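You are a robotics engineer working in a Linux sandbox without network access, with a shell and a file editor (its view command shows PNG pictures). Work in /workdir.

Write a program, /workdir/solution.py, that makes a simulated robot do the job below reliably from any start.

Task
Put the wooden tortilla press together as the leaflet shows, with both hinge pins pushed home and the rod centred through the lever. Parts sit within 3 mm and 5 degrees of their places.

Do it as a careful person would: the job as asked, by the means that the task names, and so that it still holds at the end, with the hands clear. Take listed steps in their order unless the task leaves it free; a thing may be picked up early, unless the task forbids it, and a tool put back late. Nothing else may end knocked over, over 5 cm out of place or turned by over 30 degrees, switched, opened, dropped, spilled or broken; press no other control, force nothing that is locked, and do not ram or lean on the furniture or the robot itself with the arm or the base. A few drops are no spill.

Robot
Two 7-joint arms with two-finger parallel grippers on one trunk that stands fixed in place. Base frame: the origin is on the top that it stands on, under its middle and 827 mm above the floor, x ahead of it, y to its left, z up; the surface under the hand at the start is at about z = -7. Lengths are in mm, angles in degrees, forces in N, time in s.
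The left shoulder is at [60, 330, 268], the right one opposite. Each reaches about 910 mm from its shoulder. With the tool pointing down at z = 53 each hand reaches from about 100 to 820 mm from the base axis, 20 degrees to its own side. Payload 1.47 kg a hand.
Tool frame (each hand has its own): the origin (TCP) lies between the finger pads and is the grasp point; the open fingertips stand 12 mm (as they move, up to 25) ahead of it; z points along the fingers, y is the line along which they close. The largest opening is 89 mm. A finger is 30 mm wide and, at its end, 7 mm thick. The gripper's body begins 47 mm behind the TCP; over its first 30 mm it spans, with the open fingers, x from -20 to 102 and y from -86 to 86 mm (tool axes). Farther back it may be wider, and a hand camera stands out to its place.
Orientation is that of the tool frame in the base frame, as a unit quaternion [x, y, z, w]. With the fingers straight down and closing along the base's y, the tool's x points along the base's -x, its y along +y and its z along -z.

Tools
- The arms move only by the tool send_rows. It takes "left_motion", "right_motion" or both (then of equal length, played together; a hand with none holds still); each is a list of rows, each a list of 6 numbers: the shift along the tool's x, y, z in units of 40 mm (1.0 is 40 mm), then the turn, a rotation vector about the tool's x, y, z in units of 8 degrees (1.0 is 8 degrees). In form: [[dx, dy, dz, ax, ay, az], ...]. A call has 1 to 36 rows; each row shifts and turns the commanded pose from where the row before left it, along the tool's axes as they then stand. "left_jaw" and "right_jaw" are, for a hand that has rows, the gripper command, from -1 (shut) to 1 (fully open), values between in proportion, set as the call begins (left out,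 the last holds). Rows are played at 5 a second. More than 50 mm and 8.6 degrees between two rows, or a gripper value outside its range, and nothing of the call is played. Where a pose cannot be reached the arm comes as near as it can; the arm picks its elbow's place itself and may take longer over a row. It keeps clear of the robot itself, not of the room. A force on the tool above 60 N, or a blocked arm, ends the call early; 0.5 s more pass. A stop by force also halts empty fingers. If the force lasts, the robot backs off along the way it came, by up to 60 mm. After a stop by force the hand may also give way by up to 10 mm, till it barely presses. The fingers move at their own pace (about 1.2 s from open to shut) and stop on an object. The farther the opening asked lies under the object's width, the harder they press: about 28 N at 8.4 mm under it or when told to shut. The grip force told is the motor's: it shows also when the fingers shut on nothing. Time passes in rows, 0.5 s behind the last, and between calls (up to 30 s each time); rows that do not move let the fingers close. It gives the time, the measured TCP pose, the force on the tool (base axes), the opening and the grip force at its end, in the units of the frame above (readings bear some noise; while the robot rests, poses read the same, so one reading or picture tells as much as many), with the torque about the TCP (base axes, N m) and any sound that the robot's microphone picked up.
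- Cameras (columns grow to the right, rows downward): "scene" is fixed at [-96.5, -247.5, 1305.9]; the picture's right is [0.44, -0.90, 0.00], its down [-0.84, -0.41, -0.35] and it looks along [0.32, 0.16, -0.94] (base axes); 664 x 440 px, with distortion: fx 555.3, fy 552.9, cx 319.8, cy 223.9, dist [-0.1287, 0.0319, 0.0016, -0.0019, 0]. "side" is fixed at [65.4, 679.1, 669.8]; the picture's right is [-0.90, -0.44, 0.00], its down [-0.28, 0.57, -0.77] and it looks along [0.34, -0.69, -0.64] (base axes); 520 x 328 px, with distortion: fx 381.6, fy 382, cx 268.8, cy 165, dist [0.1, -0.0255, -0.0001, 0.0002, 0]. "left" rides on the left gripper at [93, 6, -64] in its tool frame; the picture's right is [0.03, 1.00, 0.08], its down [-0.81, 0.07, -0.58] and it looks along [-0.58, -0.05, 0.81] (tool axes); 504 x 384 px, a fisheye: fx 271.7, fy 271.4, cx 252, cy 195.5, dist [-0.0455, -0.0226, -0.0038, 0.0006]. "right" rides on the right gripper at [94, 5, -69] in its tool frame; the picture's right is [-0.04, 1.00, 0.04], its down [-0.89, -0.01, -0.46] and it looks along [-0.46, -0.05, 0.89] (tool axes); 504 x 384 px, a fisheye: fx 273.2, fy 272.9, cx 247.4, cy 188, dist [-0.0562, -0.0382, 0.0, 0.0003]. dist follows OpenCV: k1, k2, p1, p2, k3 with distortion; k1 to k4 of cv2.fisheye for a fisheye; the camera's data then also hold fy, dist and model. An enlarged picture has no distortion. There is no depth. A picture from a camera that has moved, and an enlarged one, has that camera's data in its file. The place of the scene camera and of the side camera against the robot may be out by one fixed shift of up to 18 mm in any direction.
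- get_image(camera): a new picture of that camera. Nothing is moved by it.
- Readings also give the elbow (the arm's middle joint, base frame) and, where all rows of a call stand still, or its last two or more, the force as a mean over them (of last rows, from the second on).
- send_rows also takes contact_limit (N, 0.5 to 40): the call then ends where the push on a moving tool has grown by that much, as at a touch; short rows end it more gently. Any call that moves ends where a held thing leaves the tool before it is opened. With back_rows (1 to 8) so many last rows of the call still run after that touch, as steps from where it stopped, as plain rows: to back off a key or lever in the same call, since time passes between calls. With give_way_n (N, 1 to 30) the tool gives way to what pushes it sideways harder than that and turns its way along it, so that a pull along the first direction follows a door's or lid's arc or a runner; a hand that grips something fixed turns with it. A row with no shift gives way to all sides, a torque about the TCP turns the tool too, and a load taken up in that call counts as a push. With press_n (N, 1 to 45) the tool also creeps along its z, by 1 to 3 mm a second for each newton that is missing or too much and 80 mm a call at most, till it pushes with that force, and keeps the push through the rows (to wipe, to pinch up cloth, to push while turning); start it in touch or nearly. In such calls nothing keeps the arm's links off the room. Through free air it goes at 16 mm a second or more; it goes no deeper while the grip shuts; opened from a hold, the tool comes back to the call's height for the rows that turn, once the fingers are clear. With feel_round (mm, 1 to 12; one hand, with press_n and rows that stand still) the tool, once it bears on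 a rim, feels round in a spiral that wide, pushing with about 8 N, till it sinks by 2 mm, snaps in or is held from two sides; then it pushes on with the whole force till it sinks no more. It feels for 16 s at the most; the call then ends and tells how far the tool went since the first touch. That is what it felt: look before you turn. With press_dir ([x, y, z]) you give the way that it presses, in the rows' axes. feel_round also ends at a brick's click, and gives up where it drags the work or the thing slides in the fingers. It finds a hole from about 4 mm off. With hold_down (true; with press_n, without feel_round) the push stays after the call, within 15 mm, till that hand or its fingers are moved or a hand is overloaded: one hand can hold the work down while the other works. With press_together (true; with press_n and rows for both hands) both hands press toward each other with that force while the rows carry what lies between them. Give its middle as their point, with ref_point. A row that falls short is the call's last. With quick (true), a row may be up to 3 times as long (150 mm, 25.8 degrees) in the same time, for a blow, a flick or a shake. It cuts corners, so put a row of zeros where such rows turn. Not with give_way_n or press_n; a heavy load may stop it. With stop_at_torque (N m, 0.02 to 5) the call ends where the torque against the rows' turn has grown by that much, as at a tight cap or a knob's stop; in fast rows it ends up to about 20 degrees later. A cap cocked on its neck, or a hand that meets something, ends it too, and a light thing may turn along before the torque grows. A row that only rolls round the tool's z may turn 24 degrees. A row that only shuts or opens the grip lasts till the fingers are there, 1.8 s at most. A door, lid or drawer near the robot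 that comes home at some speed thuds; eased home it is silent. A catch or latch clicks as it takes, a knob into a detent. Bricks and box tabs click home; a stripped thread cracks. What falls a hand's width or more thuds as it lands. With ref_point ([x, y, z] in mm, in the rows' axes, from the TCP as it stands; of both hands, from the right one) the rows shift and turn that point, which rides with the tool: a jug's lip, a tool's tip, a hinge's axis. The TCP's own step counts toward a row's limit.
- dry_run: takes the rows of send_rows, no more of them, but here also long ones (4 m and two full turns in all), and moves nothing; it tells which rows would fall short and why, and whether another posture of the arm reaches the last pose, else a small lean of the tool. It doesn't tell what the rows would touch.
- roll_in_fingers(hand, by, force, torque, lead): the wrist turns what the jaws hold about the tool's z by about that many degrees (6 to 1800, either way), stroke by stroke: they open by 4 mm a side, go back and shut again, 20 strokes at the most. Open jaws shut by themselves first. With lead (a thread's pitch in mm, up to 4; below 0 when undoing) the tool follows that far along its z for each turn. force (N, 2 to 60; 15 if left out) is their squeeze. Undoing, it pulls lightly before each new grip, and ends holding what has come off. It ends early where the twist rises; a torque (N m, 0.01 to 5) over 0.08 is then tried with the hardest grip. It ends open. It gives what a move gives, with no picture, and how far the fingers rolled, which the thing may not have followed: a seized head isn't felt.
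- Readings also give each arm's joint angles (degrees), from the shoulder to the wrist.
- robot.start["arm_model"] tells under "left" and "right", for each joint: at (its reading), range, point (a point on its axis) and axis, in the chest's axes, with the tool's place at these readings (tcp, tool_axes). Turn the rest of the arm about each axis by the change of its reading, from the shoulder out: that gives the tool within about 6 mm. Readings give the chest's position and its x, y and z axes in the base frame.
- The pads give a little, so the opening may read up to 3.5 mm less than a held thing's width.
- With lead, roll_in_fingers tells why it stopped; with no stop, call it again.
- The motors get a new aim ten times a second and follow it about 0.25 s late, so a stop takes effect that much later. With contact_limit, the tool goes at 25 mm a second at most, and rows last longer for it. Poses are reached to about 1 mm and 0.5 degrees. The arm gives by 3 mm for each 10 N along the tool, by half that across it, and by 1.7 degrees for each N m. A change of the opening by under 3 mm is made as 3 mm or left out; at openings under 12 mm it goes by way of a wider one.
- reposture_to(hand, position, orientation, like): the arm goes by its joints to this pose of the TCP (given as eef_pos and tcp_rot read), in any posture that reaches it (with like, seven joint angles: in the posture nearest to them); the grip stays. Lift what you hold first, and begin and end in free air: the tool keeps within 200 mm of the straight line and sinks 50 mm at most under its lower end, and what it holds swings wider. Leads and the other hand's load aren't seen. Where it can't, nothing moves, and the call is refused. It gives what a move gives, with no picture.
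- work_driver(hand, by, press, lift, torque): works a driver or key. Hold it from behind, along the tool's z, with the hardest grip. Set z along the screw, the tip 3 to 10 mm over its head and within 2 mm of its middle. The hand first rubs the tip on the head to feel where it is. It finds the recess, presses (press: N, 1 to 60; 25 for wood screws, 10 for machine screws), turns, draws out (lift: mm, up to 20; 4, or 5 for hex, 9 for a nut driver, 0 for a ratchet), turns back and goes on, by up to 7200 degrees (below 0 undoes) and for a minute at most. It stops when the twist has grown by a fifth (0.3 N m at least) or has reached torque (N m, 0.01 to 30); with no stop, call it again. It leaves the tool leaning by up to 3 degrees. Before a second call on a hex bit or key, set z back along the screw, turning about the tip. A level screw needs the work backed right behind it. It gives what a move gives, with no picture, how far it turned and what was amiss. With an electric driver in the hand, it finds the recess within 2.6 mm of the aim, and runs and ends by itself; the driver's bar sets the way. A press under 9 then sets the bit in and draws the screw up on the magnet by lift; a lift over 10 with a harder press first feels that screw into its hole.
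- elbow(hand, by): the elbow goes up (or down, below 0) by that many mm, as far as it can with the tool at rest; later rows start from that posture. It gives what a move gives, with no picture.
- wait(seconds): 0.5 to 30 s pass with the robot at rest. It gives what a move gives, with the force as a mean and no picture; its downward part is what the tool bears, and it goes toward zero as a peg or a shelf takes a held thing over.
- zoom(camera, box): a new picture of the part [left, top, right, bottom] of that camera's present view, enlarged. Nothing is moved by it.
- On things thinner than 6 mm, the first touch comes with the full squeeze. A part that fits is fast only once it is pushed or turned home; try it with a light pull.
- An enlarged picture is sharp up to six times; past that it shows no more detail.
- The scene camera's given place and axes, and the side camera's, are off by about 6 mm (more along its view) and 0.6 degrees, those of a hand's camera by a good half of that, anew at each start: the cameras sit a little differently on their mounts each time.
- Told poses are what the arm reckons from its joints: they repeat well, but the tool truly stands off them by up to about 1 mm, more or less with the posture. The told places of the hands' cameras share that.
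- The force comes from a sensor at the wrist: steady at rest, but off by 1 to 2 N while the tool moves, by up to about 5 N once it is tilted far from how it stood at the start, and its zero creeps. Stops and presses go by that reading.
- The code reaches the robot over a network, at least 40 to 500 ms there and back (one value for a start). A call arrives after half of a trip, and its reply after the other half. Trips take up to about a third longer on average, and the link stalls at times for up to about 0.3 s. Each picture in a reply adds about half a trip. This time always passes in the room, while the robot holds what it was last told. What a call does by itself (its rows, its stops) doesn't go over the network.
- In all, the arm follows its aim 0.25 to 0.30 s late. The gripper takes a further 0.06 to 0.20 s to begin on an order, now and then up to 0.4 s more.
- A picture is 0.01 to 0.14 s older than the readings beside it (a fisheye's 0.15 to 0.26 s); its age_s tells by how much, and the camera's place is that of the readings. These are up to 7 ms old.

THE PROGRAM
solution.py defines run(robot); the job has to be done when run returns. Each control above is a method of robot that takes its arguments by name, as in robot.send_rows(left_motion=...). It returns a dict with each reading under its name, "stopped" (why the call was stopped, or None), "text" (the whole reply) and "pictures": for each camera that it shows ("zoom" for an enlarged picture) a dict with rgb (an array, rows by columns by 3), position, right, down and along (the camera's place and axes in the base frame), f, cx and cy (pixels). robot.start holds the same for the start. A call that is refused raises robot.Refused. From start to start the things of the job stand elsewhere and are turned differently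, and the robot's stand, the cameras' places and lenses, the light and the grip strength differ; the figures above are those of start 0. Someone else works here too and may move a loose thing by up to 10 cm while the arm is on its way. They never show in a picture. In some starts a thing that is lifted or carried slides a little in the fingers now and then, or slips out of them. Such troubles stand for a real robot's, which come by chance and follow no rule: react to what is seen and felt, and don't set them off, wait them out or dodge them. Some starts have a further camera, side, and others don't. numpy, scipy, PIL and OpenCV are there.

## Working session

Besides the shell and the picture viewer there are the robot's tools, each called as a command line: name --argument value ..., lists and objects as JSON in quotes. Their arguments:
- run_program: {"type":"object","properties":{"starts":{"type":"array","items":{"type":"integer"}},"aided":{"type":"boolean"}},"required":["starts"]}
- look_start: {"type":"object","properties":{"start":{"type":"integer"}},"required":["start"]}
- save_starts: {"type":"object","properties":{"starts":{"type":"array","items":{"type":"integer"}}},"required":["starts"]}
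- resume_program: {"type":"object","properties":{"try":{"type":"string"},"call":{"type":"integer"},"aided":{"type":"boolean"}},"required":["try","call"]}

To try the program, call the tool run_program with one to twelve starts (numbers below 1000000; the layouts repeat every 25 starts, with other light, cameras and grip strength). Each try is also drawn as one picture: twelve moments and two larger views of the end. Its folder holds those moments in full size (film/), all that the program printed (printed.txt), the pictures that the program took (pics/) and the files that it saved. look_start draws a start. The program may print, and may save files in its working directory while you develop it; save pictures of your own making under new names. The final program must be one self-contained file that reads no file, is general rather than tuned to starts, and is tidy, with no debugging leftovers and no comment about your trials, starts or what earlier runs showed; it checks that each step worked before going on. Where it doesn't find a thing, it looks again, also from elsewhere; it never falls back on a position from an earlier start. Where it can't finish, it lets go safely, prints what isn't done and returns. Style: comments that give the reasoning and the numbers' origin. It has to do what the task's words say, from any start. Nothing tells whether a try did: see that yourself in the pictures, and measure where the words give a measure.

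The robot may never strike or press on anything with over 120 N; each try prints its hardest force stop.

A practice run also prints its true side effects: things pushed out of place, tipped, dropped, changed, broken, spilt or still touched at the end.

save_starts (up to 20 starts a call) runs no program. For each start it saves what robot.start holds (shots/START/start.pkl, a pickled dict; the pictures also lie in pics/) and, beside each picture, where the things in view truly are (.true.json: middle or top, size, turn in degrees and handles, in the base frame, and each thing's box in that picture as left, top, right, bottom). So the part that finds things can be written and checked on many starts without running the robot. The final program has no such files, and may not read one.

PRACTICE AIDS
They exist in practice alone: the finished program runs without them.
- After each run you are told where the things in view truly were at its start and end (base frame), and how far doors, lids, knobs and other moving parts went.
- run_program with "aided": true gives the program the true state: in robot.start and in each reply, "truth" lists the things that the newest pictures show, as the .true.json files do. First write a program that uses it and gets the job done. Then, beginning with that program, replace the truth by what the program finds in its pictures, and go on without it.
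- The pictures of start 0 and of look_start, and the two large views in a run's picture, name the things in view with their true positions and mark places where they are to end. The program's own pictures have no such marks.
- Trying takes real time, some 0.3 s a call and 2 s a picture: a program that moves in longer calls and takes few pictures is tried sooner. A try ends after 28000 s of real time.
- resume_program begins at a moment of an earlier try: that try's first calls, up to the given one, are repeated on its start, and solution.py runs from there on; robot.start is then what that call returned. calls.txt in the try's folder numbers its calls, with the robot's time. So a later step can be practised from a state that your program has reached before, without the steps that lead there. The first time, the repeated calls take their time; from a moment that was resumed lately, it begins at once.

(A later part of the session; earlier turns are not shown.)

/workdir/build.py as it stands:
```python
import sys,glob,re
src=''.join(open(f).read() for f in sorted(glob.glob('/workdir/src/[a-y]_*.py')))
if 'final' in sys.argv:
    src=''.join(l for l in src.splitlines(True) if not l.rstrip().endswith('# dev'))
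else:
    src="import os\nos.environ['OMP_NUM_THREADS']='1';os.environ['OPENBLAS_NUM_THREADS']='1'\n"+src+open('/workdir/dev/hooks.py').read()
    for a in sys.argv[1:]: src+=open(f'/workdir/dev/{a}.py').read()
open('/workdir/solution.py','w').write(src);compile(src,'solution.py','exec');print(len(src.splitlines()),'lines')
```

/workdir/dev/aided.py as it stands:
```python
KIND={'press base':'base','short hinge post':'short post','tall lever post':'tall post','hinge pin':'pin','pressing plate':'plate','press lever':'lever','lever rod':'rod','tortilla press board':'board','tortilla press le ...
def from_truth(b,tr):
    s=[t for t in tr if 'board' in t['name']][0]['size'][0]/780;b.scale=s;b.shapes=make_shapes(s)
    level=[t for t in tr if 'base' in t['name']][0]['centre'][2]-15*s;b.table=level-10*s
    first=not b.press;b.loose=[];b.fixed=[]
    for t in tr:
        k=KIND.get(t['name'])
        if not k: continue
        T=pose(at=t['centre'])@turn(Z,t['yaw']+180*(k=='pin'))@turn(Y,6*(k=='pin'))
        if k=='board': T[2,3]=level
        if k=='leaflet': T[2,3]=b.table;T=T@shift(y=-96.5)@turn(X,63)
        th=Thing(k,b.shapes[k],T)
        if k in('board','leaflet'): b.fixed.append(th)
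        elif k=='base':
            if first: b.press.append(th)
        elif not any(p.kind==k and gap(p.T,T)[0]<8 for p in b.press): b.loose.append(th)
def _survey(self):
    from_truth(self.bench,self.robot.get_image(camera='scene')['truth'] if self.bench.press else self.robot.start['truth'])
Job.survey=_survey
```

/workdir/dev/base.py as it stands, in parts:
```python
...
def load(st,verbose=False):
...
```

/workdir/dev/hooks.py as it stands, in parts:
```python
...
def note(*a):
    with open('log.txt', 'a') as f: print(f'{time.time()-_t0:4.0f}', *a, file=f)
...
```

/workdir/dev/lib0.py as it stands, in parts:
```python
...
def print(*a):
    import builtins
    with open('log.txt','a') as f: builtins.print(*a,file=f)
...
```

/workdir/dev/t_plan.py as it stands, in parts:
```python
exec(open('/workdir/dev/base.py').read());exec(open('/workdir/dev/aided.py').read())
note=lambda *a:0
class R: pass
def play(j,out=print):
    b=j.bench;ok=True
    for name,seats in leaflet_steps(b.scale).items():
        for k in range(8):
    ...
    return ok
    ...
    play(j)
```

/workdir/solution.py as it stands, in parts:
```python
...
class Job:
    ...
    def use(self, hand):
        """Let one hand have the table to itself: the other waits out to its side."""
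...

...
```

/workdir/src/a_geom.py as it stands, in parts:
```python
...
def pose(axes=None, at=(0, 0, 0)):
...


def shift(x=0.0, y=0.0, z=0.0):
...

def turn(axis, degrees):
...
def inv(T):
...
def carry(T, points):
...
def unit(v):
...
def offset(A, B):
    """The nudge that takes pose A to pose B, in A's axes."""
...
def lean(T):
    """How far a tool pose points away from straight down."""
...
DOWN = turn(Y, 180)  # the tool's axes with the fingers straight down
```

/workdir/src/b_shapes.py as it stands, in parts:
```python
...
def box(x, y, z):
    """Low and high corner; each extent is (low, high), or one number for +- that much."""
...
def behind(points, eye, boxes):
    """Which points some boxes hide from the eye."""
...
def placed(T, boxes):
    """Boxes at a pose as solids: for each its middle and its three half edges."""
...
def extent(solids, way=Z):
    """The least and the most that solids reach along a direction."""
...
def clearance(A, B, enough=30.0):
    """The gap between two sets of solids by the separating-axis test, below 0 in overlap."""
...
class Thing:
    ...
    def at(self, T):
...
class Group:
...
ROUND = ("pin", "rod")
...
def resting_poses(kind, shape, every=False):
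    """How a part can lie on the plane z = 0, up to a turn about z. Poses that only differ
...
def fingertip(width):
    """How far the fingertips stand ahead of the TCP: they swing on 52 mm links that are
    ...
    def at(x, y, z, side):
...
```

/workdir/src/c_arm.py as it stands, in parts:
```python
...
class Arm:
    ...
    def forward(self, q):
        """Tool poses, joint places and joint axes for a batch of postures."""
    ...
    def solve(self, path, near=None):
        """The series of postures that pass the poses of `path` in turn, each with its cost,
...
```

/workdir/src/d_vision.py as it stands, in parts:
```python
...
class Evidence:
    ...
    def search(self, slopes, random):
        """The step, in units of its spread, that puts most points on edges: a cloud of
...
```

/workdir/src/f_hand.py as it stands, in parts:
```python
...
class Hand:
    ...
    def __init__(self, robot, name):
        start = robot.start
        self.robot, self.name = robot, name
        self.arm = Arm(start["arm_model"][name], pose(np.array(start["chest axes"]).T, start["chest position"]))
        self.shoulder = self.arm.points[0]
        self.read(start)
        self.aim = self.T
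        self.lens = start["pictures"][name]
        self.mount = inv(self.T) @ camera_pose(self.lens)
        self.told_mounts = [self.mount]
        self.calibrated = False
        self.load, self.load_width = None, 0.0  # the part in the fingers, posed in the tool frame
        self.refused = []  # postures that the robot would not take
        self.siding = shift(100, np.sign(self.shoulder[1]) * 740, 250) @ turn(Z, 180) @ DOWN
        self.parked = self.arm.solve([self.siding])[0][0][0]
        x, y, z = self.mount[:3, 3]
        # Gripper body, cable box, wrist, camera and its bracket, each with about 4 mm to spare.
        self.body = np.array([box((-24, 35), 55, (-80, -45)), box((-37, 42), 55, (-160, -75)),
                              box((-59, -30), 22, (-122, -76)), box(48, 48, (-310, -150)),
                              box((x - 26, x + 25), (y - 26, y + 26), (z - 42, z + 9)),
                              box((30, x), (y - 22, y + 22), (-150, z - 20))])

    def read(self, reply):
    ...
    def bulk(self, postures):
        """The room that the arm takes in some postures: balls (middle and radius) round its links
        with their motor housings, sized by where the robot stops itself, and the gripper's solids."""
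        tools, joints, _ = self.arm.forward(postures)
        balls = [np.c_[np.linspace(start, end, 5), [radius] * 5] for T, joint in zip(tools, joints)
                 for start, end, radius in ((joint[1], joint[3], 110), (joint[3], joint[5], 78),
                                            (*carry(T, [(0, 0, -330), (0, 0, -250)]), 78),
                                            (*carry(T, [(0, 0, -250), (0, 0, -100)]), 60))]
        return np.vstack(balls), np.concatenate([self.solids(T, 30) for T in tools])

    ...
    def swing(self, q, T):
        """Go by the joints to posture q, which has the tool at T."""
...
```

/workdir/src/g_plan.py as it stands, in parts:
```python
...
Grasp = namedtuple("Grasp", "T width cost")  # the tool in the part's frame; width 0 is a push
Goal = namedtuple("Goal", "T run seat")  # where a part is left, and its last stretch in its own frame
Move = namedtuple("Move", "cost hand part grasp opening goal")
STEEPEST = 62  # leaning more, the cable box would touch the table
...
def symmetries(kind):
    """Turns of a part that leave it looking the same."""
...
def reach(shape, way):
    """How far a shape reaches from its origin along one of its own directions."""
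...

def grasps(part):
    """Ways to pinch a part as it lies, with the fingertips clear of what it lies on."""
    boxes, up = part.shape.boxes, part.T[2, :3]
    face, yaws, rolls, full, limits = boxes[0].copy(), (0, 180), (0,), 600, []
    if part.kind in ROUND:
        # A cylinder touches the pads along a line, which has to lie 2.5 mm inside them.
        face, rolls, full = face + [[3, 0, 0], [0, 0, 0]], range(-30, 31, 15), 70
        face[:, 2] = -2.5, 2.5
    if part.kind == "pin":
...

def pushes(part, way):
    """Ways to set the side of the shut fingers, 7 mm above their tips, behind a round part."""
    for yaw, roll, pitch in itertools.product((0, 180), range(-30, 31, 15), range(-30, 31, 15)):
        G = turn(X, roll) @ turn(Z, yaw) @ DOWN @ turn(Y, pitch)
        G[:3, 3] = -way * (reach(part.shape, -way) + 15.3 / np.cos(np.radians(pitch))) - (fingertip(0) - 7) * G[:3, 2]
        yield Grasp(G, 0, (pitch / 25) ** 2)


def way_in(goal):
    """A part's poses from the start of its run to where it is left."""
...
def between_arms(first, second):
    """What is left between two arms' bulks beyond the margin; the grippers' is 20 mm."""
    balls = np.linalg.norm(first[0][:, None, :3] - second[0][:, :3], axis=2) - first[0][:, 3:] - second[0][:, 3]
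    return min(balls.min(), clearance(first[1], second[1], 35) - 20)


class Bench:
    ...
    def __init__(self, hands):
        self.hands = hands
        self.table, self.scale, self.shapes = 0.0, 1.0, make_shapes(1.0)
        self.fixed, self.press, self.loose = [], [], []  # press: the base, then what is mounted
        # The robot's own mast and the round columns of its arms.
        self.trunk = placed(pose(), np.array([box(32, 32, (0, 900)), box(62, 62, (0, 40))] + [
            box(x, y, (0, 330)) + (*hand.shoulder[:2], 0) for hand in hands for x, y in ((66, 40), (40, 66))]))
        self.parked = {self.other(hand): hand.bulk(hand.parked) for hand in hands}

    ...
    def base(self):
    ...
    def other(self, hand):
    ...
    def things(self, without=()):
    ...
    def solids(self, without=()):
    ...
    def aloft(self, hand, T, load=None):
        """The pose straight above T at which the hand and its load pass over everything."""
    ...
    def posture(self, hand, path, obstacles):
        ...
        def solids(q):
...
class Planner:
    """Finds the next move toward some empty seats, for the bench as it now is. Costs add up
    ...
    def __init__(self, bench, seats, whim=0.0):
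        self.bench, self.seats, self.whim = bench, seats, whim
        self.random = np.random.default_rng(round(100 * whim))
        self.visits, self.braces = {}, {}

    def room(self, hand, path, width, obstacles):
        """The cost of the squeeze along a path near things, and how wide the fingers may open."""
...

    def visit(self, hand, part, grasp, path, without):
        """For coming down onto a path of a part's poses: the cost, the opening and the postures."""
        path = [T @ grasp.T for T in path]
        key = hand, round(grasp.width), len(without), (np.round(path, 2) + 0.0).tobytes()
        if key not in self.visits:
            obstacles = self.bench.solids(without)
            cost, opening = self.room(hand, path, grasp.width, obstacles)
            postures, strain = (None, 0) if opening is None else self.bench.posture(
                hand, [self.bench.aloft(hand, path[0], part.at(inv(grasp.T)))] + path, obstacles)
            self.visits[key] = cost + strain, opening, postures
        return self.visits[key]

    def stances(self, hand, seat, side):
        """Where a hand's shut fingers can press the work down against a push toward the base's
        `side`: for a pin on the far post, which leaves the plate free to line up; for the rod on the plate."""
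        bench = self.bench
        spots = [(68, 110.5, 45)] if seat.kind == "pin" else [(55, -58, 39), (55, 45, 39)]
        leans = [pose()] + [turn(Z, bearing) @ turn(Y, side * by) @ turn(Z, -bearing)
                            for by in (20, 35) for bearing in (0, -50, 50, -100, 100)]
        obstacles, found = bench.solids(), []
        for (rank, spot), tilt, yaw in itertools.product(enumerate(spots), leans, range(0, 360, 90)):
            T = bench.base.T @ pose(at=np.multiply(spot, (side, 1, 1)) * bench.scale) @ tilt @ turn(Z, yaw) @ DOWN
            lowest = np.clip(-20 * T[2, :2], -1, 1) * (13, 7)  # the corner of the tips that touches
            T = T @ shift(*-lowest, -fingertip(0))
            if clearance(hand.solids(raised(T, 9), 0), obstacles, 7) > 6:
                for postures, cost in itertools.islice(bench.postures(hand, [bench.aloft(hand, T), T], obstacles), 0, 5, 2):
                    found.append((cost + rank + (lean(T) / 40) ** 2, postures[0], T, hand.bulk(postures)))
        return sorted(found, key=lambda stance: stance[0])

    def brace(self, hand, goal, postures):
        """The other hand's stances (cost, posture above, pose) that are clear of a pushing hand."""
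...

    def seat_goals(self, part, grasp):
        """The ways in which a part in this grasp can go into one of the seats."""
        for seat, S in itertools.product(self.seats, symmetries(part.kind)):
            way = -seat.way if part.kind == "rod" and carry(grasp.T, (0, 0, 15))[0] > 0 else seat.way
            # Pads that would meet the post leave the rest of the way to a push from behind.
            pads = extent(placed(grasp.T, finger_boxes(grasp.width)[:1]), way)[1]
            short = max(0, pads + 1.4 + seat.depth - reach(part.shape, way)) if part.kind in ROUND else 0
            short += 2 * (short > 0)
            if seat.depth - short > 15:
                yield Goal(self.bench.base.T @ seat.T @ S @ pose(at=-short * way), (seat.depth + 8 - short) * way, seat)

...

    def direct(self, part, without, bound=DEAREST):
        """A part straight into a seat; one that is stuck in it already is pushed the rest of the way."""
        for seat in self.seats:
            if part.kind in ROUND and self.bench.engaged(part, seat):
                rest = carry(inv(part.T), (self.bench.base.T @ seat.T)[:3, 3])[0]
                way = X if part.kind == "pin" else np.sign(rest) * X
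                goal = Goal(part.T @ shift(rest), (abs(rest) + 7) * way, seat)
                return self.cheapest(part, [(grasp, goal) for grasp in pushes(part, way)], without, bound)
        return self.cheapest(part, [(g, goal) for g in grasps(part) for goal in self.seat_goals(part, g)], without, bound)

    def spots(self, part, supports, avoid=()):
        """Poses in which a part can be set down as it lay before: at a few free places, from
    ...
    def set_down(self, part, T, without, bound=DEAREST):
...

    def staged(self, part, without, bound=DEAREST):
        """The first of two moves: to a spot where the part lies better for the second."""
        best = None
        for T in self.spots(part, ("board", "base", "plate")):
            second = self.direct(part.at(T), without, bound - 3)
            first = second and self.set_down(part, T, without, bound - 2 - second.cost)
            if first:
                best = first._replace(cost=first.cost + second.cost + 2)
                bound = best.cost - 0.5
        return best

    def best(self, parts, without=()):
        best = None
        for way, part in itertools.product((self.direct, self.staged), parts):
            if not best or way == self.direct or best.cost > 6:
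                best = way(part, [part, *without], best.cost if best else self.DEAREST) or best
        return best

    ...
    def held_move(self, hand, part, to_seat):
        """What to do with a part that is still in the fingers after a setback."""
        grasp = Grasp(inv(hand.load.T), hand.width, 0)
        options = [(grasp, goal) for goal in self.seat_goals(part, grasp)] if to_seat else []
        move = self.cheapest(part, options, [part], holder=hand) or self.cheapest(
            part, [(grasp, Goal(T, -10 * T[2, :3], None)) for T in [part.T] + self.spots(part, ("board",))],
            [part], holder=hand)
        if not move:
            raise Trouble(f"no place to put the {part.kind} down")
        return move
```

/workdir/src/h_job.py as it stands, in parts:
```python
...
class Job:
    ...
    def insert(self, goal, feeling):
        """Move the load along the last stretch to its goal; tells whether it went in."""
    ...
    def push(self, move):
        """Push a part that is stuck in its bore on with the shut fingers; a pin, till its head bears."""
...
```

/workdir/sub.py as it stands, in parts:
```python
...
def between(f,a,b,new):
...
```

View /workdir/v/t.png

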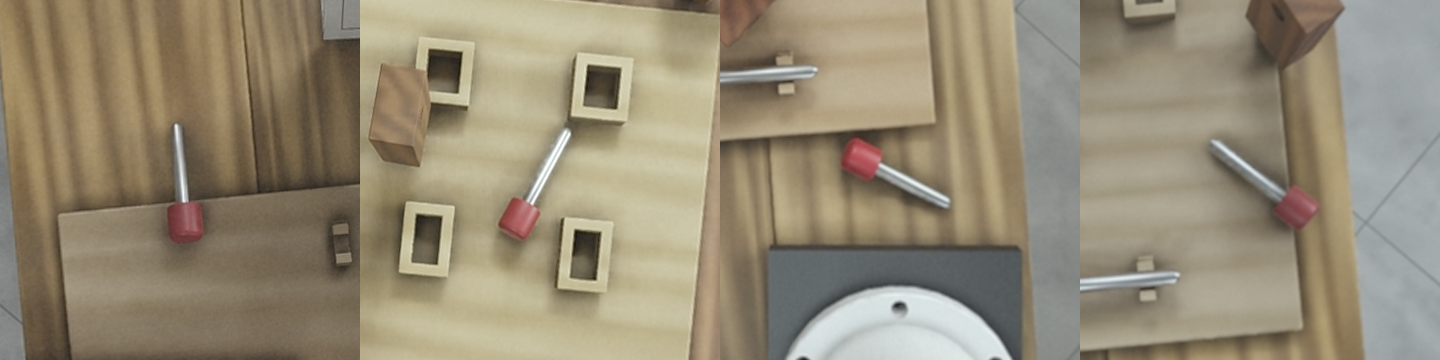

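```bash
cd /workdir && python - <<'E'
import sys;sys.path.insert(0,'/workdir');from sub import *
between('src/g_plan.py','def grasps(part):','def pushes(','''def holds(part):
    """Where a part can be pinched: the box between the pads, the spot aimed at, a cost, and
    planes (normal, least distance) that the fingertips must not cross."""
    boxes = part.shape.boxes
    face = boxes[2 * (part.kind == "plate")]
    above_foot = [(Z, face[0, 2] + 3)]

    def line(cylinder):
        """A cylinder touches the pads along a line, which has to lie 2.5 mm inside them."""
        return box((cylinder[0, 0] + 3, cylinder[1, 0]), cylinder[1, 1], 2.5)

    if part.kind == "pin":
        # Best with the pads short of the head's inner face: then it goes home in one push.
        neck = face[1, 0]
        return [(line(face), (neck - 12, 0, 3), 0, [(-X, 1.5 - neck)]), (line(face), (neck - 2, 0, 6), 0.5, []),
                *[(line(boxes[1]), (neck + x, 0, 6), 1, [(X, neck + 3)]) for x in (19, 31)]]
    if part.kind == "rod":
        # Best off the middle, so that more of it goes in, yet between its cradles.
        return [(line(face), (side * x, 0, 4), cost, []) for side in (-1, 1) for x, cost in ((5, 0), (22, 1))]
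    if part.kind == "plate":
        return [(face, face.mean(0), 0, above_foot)]
    if part.kind == "lever":
        return [(face, (0, y, 0), abs(y) / 25, above_foot) for y in (0, -25, 25, -50, 50)]
    top = face[1, 2] - 12
    return [(face, (0, 0, z), (top - z) / 100, above_foot) for z in np.arange(top, face[0, 2] + 15, -22)]


def grasps(part):
    """Ways to pinch a part as it lies, with the fingertips clear of what it lies on."""
    up = part.T[2, :3]
    floor = -reach(part.shape, -up)
    yaws = (0, 90, 180, 270) if "post" in part.kind else (90, 270) if part.kind == "lever" else (0, 180)
    rolls = range(-30, 31, 15) if part.kind in ROUND else (0,)
    if part.kind == "pin":
        rest = resting_poses("pin", part.shape)[0]
        up, floor = rest[2, :3], -rest[2, 3]
    for (face, spot, cost, limits), yaw, roll, pitch in itertools.product(holds(part), yaws, rolls, range(-180, 180, 15)):
        G = turn(X, roll) @ turn(Z, yaw) @ DOWN @ turn(Y, pitch)
        if lean(part.T @ G) > STEEPEST:
            continue
        across = 0 if yaw % 180 else 1
        width = face[1, across] - face[0, across]
        x, y, z = G[:3, :3].T
        tip = spot + 11 * z
        for normal, least in 3 * ([(up, floor + min(2.5, 0.15 * width))] + limits):
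            short = least - (tip @ normal - 15.3 * abs(x @ normal) - (width / 2 + 12) * abs(y @ normal))
            way = unit(normal - (normal @ y) * y)
            tip = tip + way * max(short, 0) / max(way @ normal, 0.1)
        G[:3, 3] = tip - fingertip(width) * z
        touching = np.stack(np.meshgrid(*(np.linspace(*face[:, i], 1 if i == across else 40) for i in range(3))), -1)
        on_pad = (np.abs((touching - tip) @ x) < 15) & (np.abs((touching - tip) @ z + 19.5) < 19.5)
        share = on_pad.mean() * np.diff(face, axis=0).prod() / width / (70 if part.kind in ROUND else 600)  # mm²
        if share > 0.3:
            yield Grasp(G, width, cost + 2 * max(0, 1 - share))


''')
between('src/g_plan.py','    def visit(self','    def stances(','''    def visit(self, hand, part, grasp, goal, without):
        """The cost of picking a part up (without a goal) or leaving it at a goal, and the opening to use."""
        bench = self.bench
        path = [T @ grasp.T for T in (way_in(goal) if goal else [part.T])]
        key = hand, round(grasp.width), len(without), (np.round(path, 2) + 0.0).tobytes()
        if key not in self.visits:
            obstacles = bench.solids(without)
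            cost, opening = self.room(hand, path, grasp.width, obstacles)
            if opening is not None:
                postures, strain = bench.posture(hand, [bench.aloft(hand, path[0], part.at(inv(grasp.T)))] + path, obstacles)
                cost += strain
                if postures is not None and goal and goal.seat and part.kind in ROUND:
                    cost += next(self.brace(hand, goal, postures), [np.inf])[0] / 2
            self.visits[key] = cost, opening
        return self.visits[key]

''')
between('src/g_plan.py','    def seat_goals(self','    def direct(','''    def seat_options(self, part, grasp):
        """The ways (grasp, goal) in which a part can go into one of the seats."""
        for seat, S in itertools.product(self.seats, symmetries(part.kind)):
            way = -seat.way if part.kind == "rod" and carry(grasp.T, (0, 0, 15))[0] > 0 else seat.way
            # Pads that would meet the post, which ends 17 mm above the bore, leave the rest of
            # the way to a push from behind.
            tip = fingertip(grasp.width)
            pads = extent(placed(grasp.T, np.array([box(15.3, 1, (tip - 25, tip))])), way)[1]
            short = max(0, pads + 1.2 + seat.depth - reach(part.shape, way)) if part.kind in ROUND else 0
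            short += 2 * (short > 0)
            if seat.depth - short > 20:
                yield (grasp._replace(cost=grasp.cost + (short > 0)),
                       Goal(self.bench.base.T @ seat.T @ S @ pose(at=-short * way), (seat.depth + 8 - short) * way, seat))

    def cheapest(self, part, options, without, bound=DEAREST, holder=None):
        """The cheapest of some (grasp, goal) pairs as a move, or None. `holder` has the part already."""
        bench, best = self.bench, None
        around = [t.solids() for t in bench.things(bench.press + without) if t.kind != "board"] + [bench.trunk]
        options = [(grasp.cost + (lean(part.T @ grasp.T) / 40) ** 2 * (not holder) + (lean(goal.T @ grasp.T) / 40) ** 2
                    + self.whim * self.random.random(), grasp, goal)
                   for grasp, goal in options if lean(goal.T @ grasp.T) < STEEPEST]
        for (cost, grasp, goal), hand in itertools.product(sorted(options, key=lambda o: o[0]),
                                                           [holder] if holder else bench.hands):
            if cost > bound - 0.7:  # hardly any pair of visits costs less
                break
            opening = 0
            if grasp.width and not holder:
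                picking, opening = self.visit(hand, part, grasp, None, without)
                cost += picking
                if cost > bound or clearance(hand.solids(part.T @ grasp.T, grasp.width + 16), part.solids(), 3) < 2:
                    continue
            cost += self.visit(hand, part, grasp, goal, without)[0]
            if cost < bound and all(clearance(part.at(T).solids(), np.concatenate(around), 2) > 1 for T in way_in(goal)):
                best, bound = Move(cost, hand, part, grasp, opening, goal), cost
        return best

''')
between('src/g_plan.py','    def staged(self','    def best(','''    def staged(self, part, without, bound=DEAREST):
        """The first of two moves: to a spot where the part lies better for the second."""
        best, lifting = None, min([grasp.cost + self.visit(hand, part, grasp, None, without)[0]
                                   for grasp in grasps(part) for hand in self.bench.hands], default=np.inf)
        for tried, T in enumerate(self.spots(part, ("board", "base", "plate")) if lifting < bound - 4 else []):
            second = self.direct(part.at(T), without, bound - 2 - lifting)
            first = second and self.set_down(part, T, without, bound - 2 - second.cost)
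            if first:
                best = first._replace(cost=first.cost + second.cost + 2)
                bound = best.cost - 0.5
            if best and best.cost - lifting < 5 + tried / 4:  # the longer the search, the less choosy
                break
        return best

''')
sub('src/g_plan.py',('[(g, goal) for g in grasps(part) for goal in self.seat_goals(part, g)]','[o for grasp in grasps(part) for o in self.seat_options(part, grasp)]'),
('[(grasp, goal) for goal in self.seat_goals(part, grasp)] if','list(self.seat_options(part, grasp)) if'),
('''    return min(balls.min(), clearance(first[1], second[1], 35) - 20)''','''    return min(balls.min(), clearance(first[1], second[1], 35) - 20) if balls.min() > -20 else balls.min()'''),
('''        # The robot's own mast and the round columns of its arms.''','''        # The robot's own mast, and the round columns of its arms on their square plates.'''),
('''            box(x, y, (0, 330)) + (*hand.shoulder[:2], 0) for hand in hands for x, y in ((66, 40), (40, 66))]))''','''            box(x, y, (-30, top)) + (*hand.shoulder[:2], 0) for hand in hands
            for x, y, top in ((66, 40, 330), (40, 66, 330), (66, 66, 1))]))'''))
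E
(timeout 550 python dev/t_plan.py 0 1 2  > /tmp/a.txt 2>&1 &  timeout 550 python dev/t_plan.py 6 7 11 > /tmp/b.txt 2>&1; wait); cat /tmp/a.txt /tmp/b.txt | sed 's/  */ /g' | grep -v -e post -e plate -e lever
```

```text
start 0 [342. 4. 18.] -93.0
 pin left 3.85 lean 16 0 [56. 0. 0.] 6.8 s
 pin right 4.22 lean 16 30 [56. 0. 0.] 1.9 s
 rod left 4.68 lean 15 15 [38. 0. 0.] 4.8 s
 rod right 2.13 lean 15 15 PUSH [56. 0. 0.] 2.5 s
start 1 [293. 37. 19.] -175.0
 pin left 2.83 lean 6 0 [55. 0. 0.] 2.8 s
 pin left 4.54 lean 9 15 [37. 0. 0.] 3.4 s
 pin right 1.25 lean 15 15 PUSH [26. 0. 0.] 1.1 s
 rod left 4.2 lean 0 15 [41. 0. 0.] 3.3 s
 rod left 1.59 lean 15 15 PUSH [53. 0. 0.] 1.9 s
start 2 [353. 132. 19.] 99.0
 pin left 7.32 lean 16 30 [38. 0. 0.] 47.3 s
 pin left 3.17 lean 30 30 PUSH [23. 0. 0.] 1.7 s
 pin right 8.05 lean 31 21 [36. 0. 0.] 30.5 s
 pin right 2.57 lean 15 15 PUSH [24. 0. 0.] 1.7 s
 rod left 3.93 lean 15 21 [37. 0. 0.] 3.0 s
 rod left 1.09 lean 0 0 PUSH [54. 0. 0.] 1.7 s
start 6 [346. -65. 14.] -98.0
 pin left 3.44 lean 9 15 [53. 0. 0.] 4.1 s
 pin right 9.27 lean 16 16 ('STAGE', array([400., -60., 57.])) [ 1. -0. -10.] 10.5 s
 pin right 2.63 lean 6 15 [53. 0. 0.] 2.5 s
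 rod left 4.53 lean 15 15 [35. 0. 0.] 4.7 s
 rod left 2.51 lean 21 21 PUSH [54. 0. 0.] 2.8 s
start 7 [335. -31. 19.] -95.0
 pin left 2.81 lean 6 0 [56. 0. 0.] 5.9 s
 pin left 6.08 lean 6 6 ('STAGE', array([400., -20., 65.])) [ 1. -0. -10.] 11.8 s
 pin right 2.6 lean 6 0 [56. 0. 0.] 2.9 s
 rod left 7.44 lean 45 45 [-36. -0. -0.] 27.8 s
 rod left 2.47 lean 15 15 PUSH [-58. -0. -0.] 2.6 s
start 11 [331. 29. 13.] -88.0
 pin left 3.31 lean 6 15 [53. 0. 0.] 6.0 s
 rod left 2.43 lean 0 0 ('STAGE', array([400., 160., 3.])) [ -0. -0. -10.] 19.3 s
 pin left 11.64 lean 54 54 ('STAGE', array([400., 0., 56.])) [ 1. -0. -10.] 17.5 s
 pin right 2.88 lean 16 0 [53. 0. 0.] 1.7 s
 rod right 4.15 lean 0 15 [-38. -0. -0.] 8.3 s
 rod right 1.97 lean 15 15 PUSH [-51. -0. -0.] 2.3 s
```

```bash
cd /workdir && sed -i 's/\* 740, 250)/* 820, 250)/' src/f_hand.py && cat > dev/x_probe.py <<'E'
import re
def run(robot):
    job=Job(robot);job.bench.table=-10
    for h in job.hands:
        o=job.bench.other(h);job.use(h);sg=np.sign(o.shoulder[1]);note('parked',o.name,o.q)
        T0=shift(350,sg*100,200)@turn(Z,180)@DOWN;job.swing(h,h.arm.solve([T0])[0][0][0],T0)
        for z in (20,150):
            for deg in (0,20,45,70):
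                d=np.array([np.cos(np.radians(deg)),-sg*np.sin(np.radians(deg)),0]);c=np.r_[o.shoulder[:2],z]
                A=pose(T0[:3,:3],c+220*d);B=pose(T0[:3,:3],c+70*d)
                rows=[offset(T0,A)/4]*4+[offset(A,B)/30]*30
                t=robot.dry_run(**{h.name+'_motion':(np.array(rows)/[40,40,40,8,8,8]).tolist()})['text'];m=re.search(r'\(row (\d+): ([^;]*)',t)
                note(h.name,z,deg,m and (220-5*(int(m[1])-5),m[2]))
E
python build.py x_probe
```

```text
1664 lines
```

run_program --starts '[10]' --aided true

```text
start 10: the program ran to its end; ended at 30 s after 28 calls; force stops 0; side effects: none; picture: runs/021_start10/film.png
truly, at the start (base frame, mm): press base middle [340.0, 3.0, 23.0], turned -96.0 degrees; short hinge post middle [353.0, -299.0, 32.0], turned 140.0 degrees; tall lever post middle [201.0, -200.0, 54.0], turned -137.0 degrees; hinge pin middle [461.0, 334.0, 15.0], turned -149.0 degrees; short hinge post middle [501.0, -380.0, 32.0], turned -112.0 degrees; tall lever post middle [435.0, -338.0, 54.0], turned -35.0 degrees; hinge pin middle [509.0, -153.0, 15.0], turned -93.0 degrees; pressing plate middle [301.0, 225.0, 31.0], turned -6.0 degrees; press lever middle [352.0, -149.0, 19.0], turned 90.0 degrees; lever rod middle [233.0, -299.0, 22.0], turned 92.0 degrees; tortilla press board middle [349.0, -16.0, 11.0], turned -88.0 degrees; tortilla press leaflet middle [713.0, 22.0, 131.0], turned -85.0 degrees
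truly, at the end (base frame, mm): press base middle [340.0, 3.0, 23.0], turned -96.0 degrees; short hinge post middle [353.0, -299.0, 32.0], turned 140.0 degrees; tall lever post middle [201.0, -200.0, 54.0], turned -137.0 degrees; hinge pin middle [461.0, 334.0, 15.0], turned -149.0 degrees; short hinge post middle [501.0, -380.0, 32.0], turned -112.0 degrees; tall lever post middle [435.0, -338.0, 54.0], turned -35.0 degrees; hinge pin middle [509.0, -153.0, 15.0], turned -93.0 degrees; pressing plate middle [301.0, 225.0, 31.0], turned -6.0 degrees; press lever middle [352.0, -149.0, 19.0], turned 90.0 degrees; lever rod middle [233.0, -299.0, 22.0], turned 92.0 degrees; tortilla press board middle [349.0, -16.0, 11.0], turned -88.0 degrees; tortilla press leaflet middle [713.0, 22.0, 131.0], turned -85.0 degrees
```

```bash
cd /workdir && grep -v swing runs/021_start10/log.txt; python - <<'E'
import pickle
s=pickle.load(open('/workdir/shots/10/start.pkl','rb'));print(s['arm_model']['left'])
E
ls runs/021_start10/film
```

```text
   8 parked right [-81.5   3.1  -4.  109.6   0.3  67.1 -85.6]
  15 left 20 0 (180, 'the arm would meet the other arm')
  16 left 20 20 (175, 'the arm would meet the other arm')
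  17 left 20 45 (140, 'the arm would meet the other arm')
  18 left 20 70 (155, "the arm would meet the robot's body")
  18 left 150 0 (195, 'the arm would meet the other arm')
  19 left 150 20 (190, 'the arm would meet the other arm')
  20 left 150 45 (165, 'the arm would meet the other arm')
  20 left 150 70 (140, 'the arm would meet the other arm')
  25 parked left [-72.3   3.3 -13.1 109.6   0.6  67.  -85.7]
  31 right 20 0 (175, 'the arm would meet the other arm')
  31 right 20 20 (175, 'the arm would meet the other arm')
  32 right 20 45 (155, 'the arm would meet the other arm')
  33 right 20 70 (155, "the arm would meet the robot's body")
  34 right 150 0 (190, 'the arm would meet the other arm')
  34 right 150 20 (195, 'the arm would meet the other arm')
  35 right 150 45 (170, 'the arm would meet the other arm')
  35 right 150 70 (145, 'the arm would meet the other arm')
{'at': [44.53, -6.98, -2.54, 107.76, -0.3, 79.29, -137.9], 'range': [[-175.0, 175.0], [-116.0, 118.0], [-175.0, 175.0], [-3.0, 181.0], [-175.0, 175.0], [-95.0, 178.0], [-175.0, 175.0]], 'point': [[60.0, 330.0, 0.0], [60.0, 330.0, 0.0], [34.6, 355.0, 290.9], [73.3, 320.1, 297.2], [334.1, 85.3, 309.3], [334.1, 85.3, 309.3], [390.5, 34.4, 212.2]], 'axis': [[0.0, 0.0, -1.0], [0.7013, 0.7128, 0.0], [0.0867, -0.0853, -0.9926], [0.6693, 0.743, -0.0054], [-0.7292, 0.6583, 0.1871], [0.6701, 0.7423, -0.0002], [0.001, -0.0007, 1.0]], 'slides': [False, False, False, False, False, False, False], 'tcp': [390.3, 34.5, 62.4], 'tool_axes': [[-1.0, -0.0004, 0.001], [-0.0004, 1.0, 0.0007], [-0.001, 0.0007, -1.0]]}
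00_0s.png
01_6s.png
02_6s.png
03_12s.png
04_12s.png
05_17s.png
06_17s.png
07_23s.png
08_23s.png
09_28s.png
10_28s.png
11_30s.png
```

View /workdir/runs/021_start10/film.png

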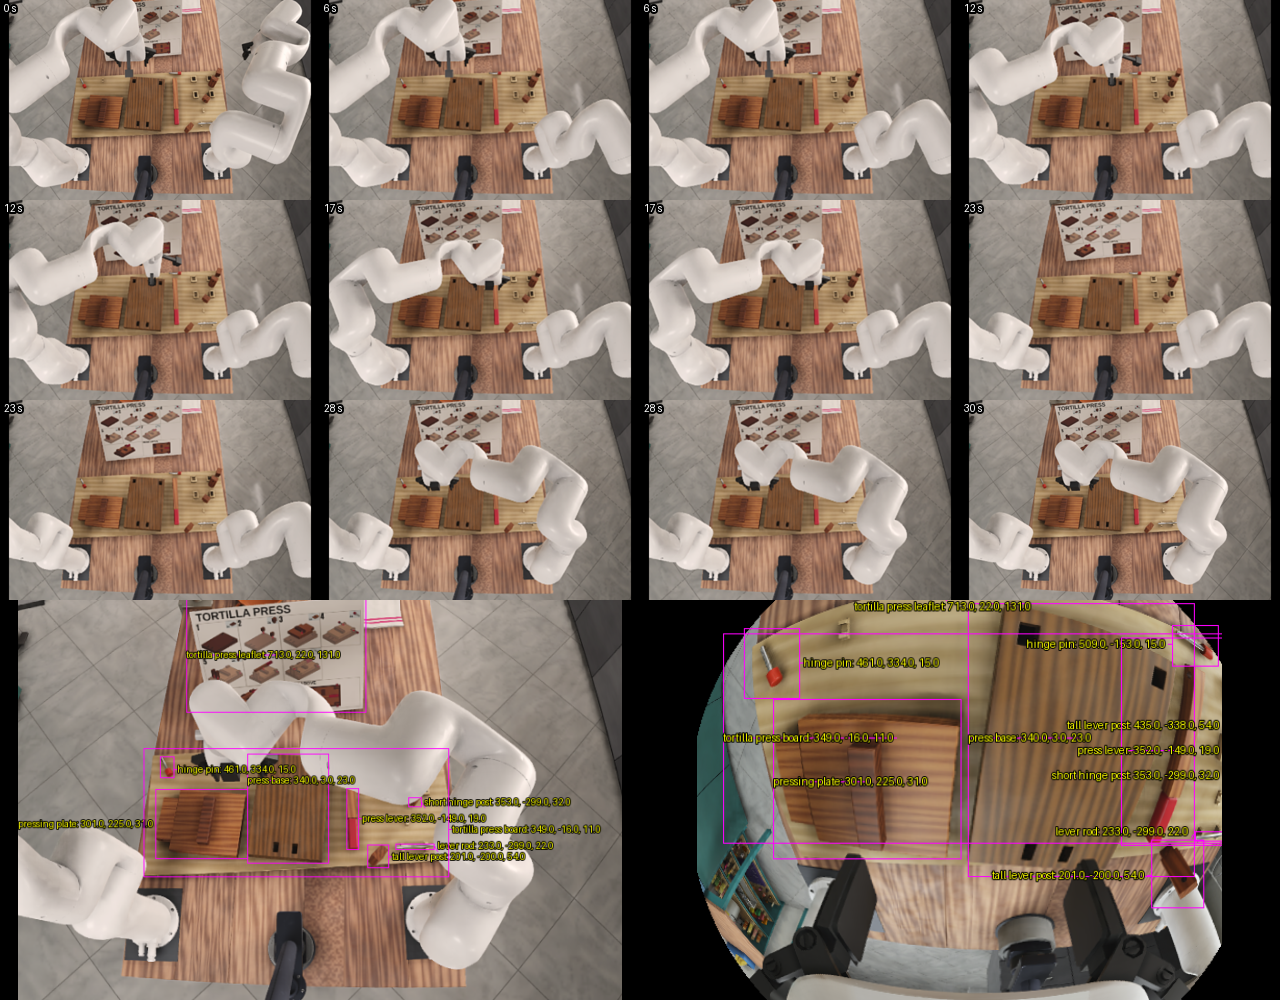

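```bash
cd /workdir && sed -i 's/\* 820, 250)/* 800, 250)/; s/joint\[3\], 110)/joint[3], 116)/' src/f_hand.py && cat > dev/t_why2.py <<'E'
__name__='x';exec(open('/workdir/dev/t_plan.py').read())
for st,kind,i in ((7,'rod',0),(11,'pin',1)):
    r=R();r.start=pickle.load(open(f'shots/{st}/start.pkl','rb'));tr=json.load(open(f'shots/{st}/pics/000_scene.true.json'))['things']
    j=Job(r);b=j.bench;from_truth(b,tr);p=[p for p in b.loose if p.kind==kind][i];pl=Planner(b,[]);h=b.hands[0];ob=b.solids([p])
    print(carry(inv(b.fixed[0].T),p.T[:3,3])/b.scale,offset(b.fixed[0].T,p.T))
    for g in grasps(p):
        T=p.T@g.T
        if lean(T)>35 or g.cost>1.5 or (kind=='pin' and g.width>10) or T[0,2]>0.1 or (kind=='rod' and g.cost>.9): continue
        rm=pl.room(h,[T],g.width,ob);path=[b.aloft(h,T),T];S=h.arm.solve(path)
        print(T[:3,2].round(1),T[:3,0].round(1),round(g.cost,1),'room',round(rm[0],1),round(clearance(h.solids(T,g.width+8),ob),1),'ik',len(S) and round(S[0][1],1),len(S) and round(max(between_arms(h.bulk(q),b.parked[h]) for q,_ in S)))
E
python dev/t_why2.py | sed 's/  */ /g' | awk '!s[$0]++' | head -70
```

```text
[ 280.3 -128.23 13.99] [ 278.15 -127.24 13.88 0. 0. 0. ]
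[-0. -0.3 -1. ] [ 0.1 1. -0.3] 0.5 room 0.0 7.9 ik 0.7 -23
[-0. -0. -1.] [ 0.1 1. -0. ] 0 room 0.2 5.8 ik 1.4 -53
[ 0. 0.3 -1. ] [0.1 1. 0.3] 0.5 room 0.5 4.6 ik 3.6 -69
[ 0. 0.3 -1. ] [-0.1 -1. -0.3] 0.5 room 0.6 4.6 ik 2.2 -69
[ 0. 0. -1.] [-0.1 -1. -0. ] 0 room 0.2 5.8 ik 0.6 -53
[-0. -0.3 -1. ] [-0.1 -1. 0.3] 0.5 room 0.0 7.9 ik 0.3 -23
[-0. -0.3 -1. ] [ 0.1 1. -0.3] 0.4 room 0.2 4.4 ik 0.8 -28
[-0. -0. -1.] [ 0.1 1. -0. ] 0 room 0.4 5.2 ik 1.5 -56
[ 0. 0.3 -1. ] [0.1 1. 0.3] 0.4 room 0.6 6.4 ik 0 0
[ 0. 0.3 -1. ] [-0.1 -1. -0.3] 0.4 room 0.6 6.4 ik 0 0
[ 0. 0. -1.] [-0.1 -1. -0. ] 0 room 0.4 5.2 ik 0.7 -56
[-0. -0.3 -1. ] [-0.1 -1. 0.3] 0.4 room 0.2 4.4 ik 0.4 -28
[ 369.54 -190.22 -2.26] [ 342.53 -176.32 -2.1 1.68 5.84 -31.97]
[-0.2 -0.4 -0.9] [ 0.4 0.8 -0.4] 1.2 room inf -7.7 ik 0.6 -33
[-0.1 -0.1 -1. ] [ 0.5 0.9 -0.2] 1 room inf -10.4 ik 0.8 -56
[ 0. 0.1 -1. ] [0.5 0.9 0.1] 1 room inf -25.6 ik 1.4 -99
[ 0. 0.1 -1. ] [-0.5 -0.9 -0.1] 1 room inf -27.9 ik 1.2 -99
[-0.1 -0.1 -1. ] [-0.5 -0.9 0.2] 1 room inf -12.7 ik 0.7 -56
[-0.2 -0.4 -0.9] [-0.4 -0.8 0.4] 1.2 room inf -3.5 ik 0.6 -33
[-0.1 -0.1 -1. ] [ 0.5 0.9 -0.2] 1 room inf -16.0 ik 0.9 -64
[ 0. 0.1 -1. ] [0.5 0.9 0.1] 1 room inf -28.0 ik 2.5 -104
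[ 0. 0.1 -1. ] [-0.5 -0.9 -0.1] 1 room inf -28.0 ik 2.3 -104
[-0.1 -0.1 -1. ] [-0.5 -0.9 0.2] 1 room inf -18.3 ik 0.8 -64
```

```bash
cd /workdir && python - <<'E'
import sys;sys.path.insert(0,'/workdir');from sub import *
between('src/g_plan.py','def holds(part):','        G = turn(X, roll) @ turn(Z, yaw) @ DOWN @ turn(Y, pitch)\n        if lean','''def holds(part):
    """Where a part can be pinched: the box between the pads, the spot aimed at, a cost, and
    planes (normal, least distance) that the fingertips must not cross."""
    boxes, up = part.shape.boxes, part.T[2, :3]
    face = boxes[2 * (part.kind == "plate")]
    floor = -reach(part.shape, -up)

    def line(cylinder):
        """A cylinder touches the pads along a line, which has to lie 2.5 mm inside them."""
        return box((cylinder[0, 0] + 3, cylinder[1, 0]), cylinder[1, 1], 2.5)

    if part.kind == "pin":
        # Best with the pads short of the head's inner face: then it goes home in one push.
        neck, (rest,) = face[1, 0], resting_poses("pin", part.shape)
        ground = rest[2, :3], 1.5 - rest[2, 3]
        return [(line(face), (neck - 12, 0, 3.5), 0, [ground, (-X, 1.5 - neck)]),
                (line(face), (neck - 2, 0, 6), 0.5, [ground]),
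                *[(line(boxes[1]), (neck + x, 0, 6), 1, [ground, (X, neck + 3)]) for x in (12, 28)]]
    if part.kind == "rod":
        # Off the middle, so that more of it goes in, yet between its cradles; else it lies flat.
        return [(line(face), (side * x, 0, 4), cost, limits) for side in (-1, 1)
                for x, cost, limits in ((5, 0, []), (5, 1, [(up, floor + 1)]), (22, 1, [(up, floor + 1)]))]
    limits = [(up, floor + 2.5), (Z, face[0, 2] + 3)]
    if part.kind == "plate":
        return [(face, face.mean(0), 0, limits)]
    if part.kind == "lever":
        return [(face, (0, y, 0), abs(y) / 25, limits) for y in (0, -25, 25, -50, 50)]
    top = face[1, 2] - 12
    return [(face, (0, 0, z), (top - z) / 100, limits) for z in np.arange(top, face[0, 2] + 15, -22)]


def grasps(part, step):
    """Ways to pinch a part as it lies, with the tool leaning by multiples of `step` degrees."""
    yaws = (0, 90, 180, 270) if "post" in part.kind else (90, 270) if part.kind == "lever" else (0, 180)
    rolls = np.arange(-30, 31, step) if part.kind in ROUND else (0,)
    for (face, spot, cost, limits), yaw, roll, pitch in itertools.product(holds(part), yaws, rolls,
                                                                          np.arange(-180, 180, step)):
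''')
sub('src/g_plan.py',('3 * ([(up, floor + min(2.5, 0.15 * width))] + limits)','3 * limits'))
s=open('src/g_plan.py').read().replace('grasps(part)','grasps(part, self.step)').replace('        self.visits, self.braces = {}, {}\n','        self.visits, self.braces, self.step = {}, {}, 15\n');open('src/g_plan.py','w').write(s)
sub('dev/t_why2.py',("((7,'rod',0),(11,'pin',1))","((11,'pin',1),)"),('grasps(p)','grasps(p,7.5)'),("if lean(T)>35 or g.cost>1.5 or (kind=='pin' and g.width>10) or T[0,2]>0.1 or (kind=='rod' and g.cost>.9): continue","if T[0,2]>-0.15 or clearance(h.solids(T,g.width+8),ob)<-1.5: continue"),("round(g.cost,1),","round(lean(T)),round(g.width),round(g.cost,1),"))
E
python dev/t_why2.py | sed 's/  */ /g' | awk '!s[$0]++' | head -40
```

```text
[ 369.54 -190.22 -2.26] [ 342.53 -176.32 -2.1 1.68 5.84 -31.97]
[-0.3 -0. -1. ] [ 0.4 0.9 -0.1] 17 7 2.0 room 0.6 1.1 ik 1.0 -24
[-0.2 0.1 -1. ] [ 0.4 0.9 -0. ] 15 7 1.1 room 0.6 1.6 ik 0 0
[-0.2 0.2 -1. ] [0.5 0.9 0.1] 16 7 2.3 room 1.6 1.4 ik 0 0
[-0.2 -0.2 -1. ] [ 0.4 0.9 -0.3] 18 7 1.6 room inf -0.2 ik 0.7 -28
[-0.2 -0.1 -1. ] [ 0.4 0.9 -0.2] 12 7 1 room 1.1 1.5 ik 0.9 -37
[-0.2 0.1 -1. ] [-0.4 -0.9 0. ] 15 7 1.1 room 1.4 1.6 ik 0 0
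[-0.3 -0. -1. ] [-0.4 -0.9 0.1] 17 7 2.0 room 0.6 1.1 ik 0.9 -24
[-0.3 -0.1 -0.9] [-0.4 -0.9 0.3] 22 7 2.3 room 0.6 1.0 ik 0.7 -16
[-0.2 -0.2 -1. ] [-0.4 -0.9 0.3] 18 7 1.6 room 1.0 1.8 ik 0.7 -28
[-0.3 -0.3 -0.9] [-0.4 -0.8 0.4] 25 7 1.9 room 0.7 1.8 ik 0.6 -19
[-0.3 -0.4 -0.8] [-0.3 -0.8 0.5] 32 7 2.0 room 0.6 1.9 ik 0.5 -10
[-0.3 -0.6 -0.8] [-0.4 -0.7 0.6] 39 7 1.5 room inf 0.0 ik 0.5 -7
[-0.3 -0.6 -0.7] [-0.3 -0.6 0.7] 46 7 1.5 room inf 0.0 ik 0.5 3
[-0.3 -0.7 -0.6] [-0.4 -0.5 0.8] 54 7 1.8 room inf -0.3 ik 0.4 9
[-0.2 0.1 -1. ] [ 0.4 0.9 -0. ] 15 7 2.0 room 1.4 1.9 ik 0 0
[-0.3 -0.3 -0.9] [-0.4 -0.8 0.4] 25 7 2.4 room 1.6 1.3 ik 0.6 -28
[-0.3 -0.6 -0.7] [-0.3 -0.6 0.7] 46 7 2.0 room inf 0.0 ik 0.5 -9
[-0.4 -0.7 -0.6] [-0.3 -0.5 0.8] 54 7 1.9 room inf 0.0 ik 0.6 2
```

```bash
cd /workdir && python - <<'E'
import sys;sys.path.insert(0,'/workdir');from sub import *
between('src/f_hand.py','        tools, joints, _ = self.arm.forward(postures)','        return np.vstack(balls)','''        tools, joints, axes = self.arm.forward(postures)
        balls = []
        for T, at, axis in zip(tools, joints, axes):
            links = [(at[j] - half * axis[j], at[j] + half * axis[j], 63) for j, half in ((1, 55), (3, 55), (5, 35))]
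            links += [((at[1] + at[3]) / 2, at[3], 95), (at[3], at[5], 78),
                      (*carry(T, [(0, 0, -320), (0, 0, -180)]), 62), (*carry(T, [(0, 0, -140), (0, 0, -90)]), 72)]
            balls += [np.c_[np.linspace(start, end, 5), [radius] * 5] for start, end, radius in links]
''')
sub('src/f_hand.py',('''        self.parked = self.arm.solve([self.siding])[0][0][0]
''','''        # With joint 1 turned far back, the shoulder's motor is out of the other hand's way.
        self.parked = min((q for (q,), _ in self.arm.solve([self.siding])), key=lambda q: abs(abs(q[0]) - 140))
'''))
E
python dev/t_why2.py | sed 's/  */ /g' | awk '!s[$0]++' | head -12
(timeout 550 python dev/t_plan.py 0 1 2 5 > /tmp/a.txt 2>&1 &  timeout 550 python dev/t_plan.py 6 7 10 11 > /tmp/b.txt 2>&1; wait); cat /tmp/a.txt /tmp/b.txt | sed 's/  */ /g' | grep -v -e post -e plate -e lever -e PUSH; python build.py aided
```

```text
[ 369.54 -190.22 -2.26] [ 342.53 -176.32 -2.1 1.68 5.84 -31.97]
[-0.3 -0. -1. ] [ 0.4 0.9 -0.1] 17 7 2.0 room 0.6 1.1 ik 1.0 -7
[-0.2 0.1 -1. ] [ 0.4 0.9 -0. ] 15 7 1.1 room 0.6 1.6 ik 0 0
[-0.2 0.2 -1. ] [0.5 0.9 0.1] 16 7 2.3 room 1.6 1.4 ik 0 0
[-0.2 -0.2 -1. ] [ 0.4 0.9 -0.3] 18 7 1.6 room inf -0.2 ik 0.7 -3
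[-0.2 -0.1 -1. ] [ 0.4 0.9 -0.2] 12 7 1 room 1.1 1.5 ik 0.9 -16
[-0.2 0.1 -1. ] [-0.4 -0.9 0. ] 15 7 1.1 room 1.4 1.6 ik 0 0
[-0.3 -0. -1. ] [-0.4 -0.9 0.1] 17 7 2.0 room 0.6 1.1 ik 0.9 -7
[-0.3 -0.1 -0.9] [-0.4 -0.9 0.3] 22 7 2.3 room 0.6 1.0 ik 0.7 4
[-0.2 -0.2 -1. ] [-0.4 -0.9 0.3] 18 7 1.6 room 1.0 1.8 ik 0.7 -3
[-0.3 -0.3 -0.9] [-0.4 -0.8 0.4] 25 7 1.9 room 0.7 1.8 ik 0.6 9
[-0.3 -0.4 -0.8] [-0.3 -0.8 0.5] 32 7 2.0 room 0.6 1.9 ik 0.5 15
start 0 [342. 4. 18.] -93.0
 pin left 3.82 lean 9 15 [56. 0. 0.] 8.6 s
 pin right 5.04 lean 31 30 [56. 0. 0.] 2.3 s
 rod left 4.61 lean 0 15 [-41. -0. -0.] 9.9 s
start 1 [293. 37. 19.] -175.0
 pin left 2.83 lean 6 0 [55. 0. 0.] 4.5 s
 pin left 4.35 lean 6 0 [39. 0. 0.] 4.1 s
 rod left 3.88 lean 15 21 [38. 0. 0.] 5.9 s
start 2 [353. 132. 19.] 99.0
 pin left 7.04 lean 16 30 [54. 0. 0.] 48.3 s
 pin left 9.59 lean 6 6 ('STAGE', array([ 400., -100., 11.])) [ 1. -0. -10.] 22.2 s
 pin right 4.85 lean 6 15 [54. 0. 0.] 8.9 s
 rod left 3.8 lean 15 21 [37. 0. 0.] 6.6 s
start 5 [372. 31. 20.] -90.0
 pin left 3.17 lean 6 0 [55. 0. 0.] 7.3 s
 pin right 4.43 lean 6 0 [55. 0. 0.] 4.1 s
 rod left 4.54 lean 0 15 [41. 0. 0.] 8.4 s
start 6 [346. -65. 14.] -98.0
 pin left 3.32 lean 9 15 [53. 0. 0.] 3.9 s
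 pin right 7.71 lean 6 6 ('STAGE', array([400., -60., 57.])) [ 1. -0. -10.] 10.7 s
 pin right 2.63 lean 6 15 [53. 0. 0.] 3.5 s
 rod left 4.46 lean 15 21 [-36. -0. -0.] 7.4 s
start 7 [335. -31. 19.] -95.0
 pin left 2.81 lean 6 0 [56. 0. 0.] 8.5 s
 pin left 6.08 lean 6 6 ('STAGE', array([400., -20., 65.])) [ 1. -0. -10.] 15.0 s
 pin right 2.6 lean 6 0 [56. 0. 0.] 4.2 s
 rod left 4.75 lean 15 15 [-41. -0. -0.] 7.3 s
start 10 [340. 3. 23.] -96.0
 pin right 2.48 lean 6 0 [56. 0. 0.] 10.8 s
 pin left 3.2 lean 16 0 [56. 0. 0.] 4.1 s
 rod left 4.68 lean 0 15 [-41. -0. -0.] 10.9 s
start 11 [331. 29. 13.] -88.0
 pin left 3.8 lean 9 21 [53. 0. 0.] 6.0 s
 pin left 9.96 lean 28 28 ('STAGE', array([400., 0., 56.])) [ 1. -0. -10.] 15.0 s
 pin right 3.8 lean 6 0 [53. 0. 0.] 7.7 s
 rod left 5.03 lean 0 15 [38. 0. 0.] 9.0 s
1673 lines
```

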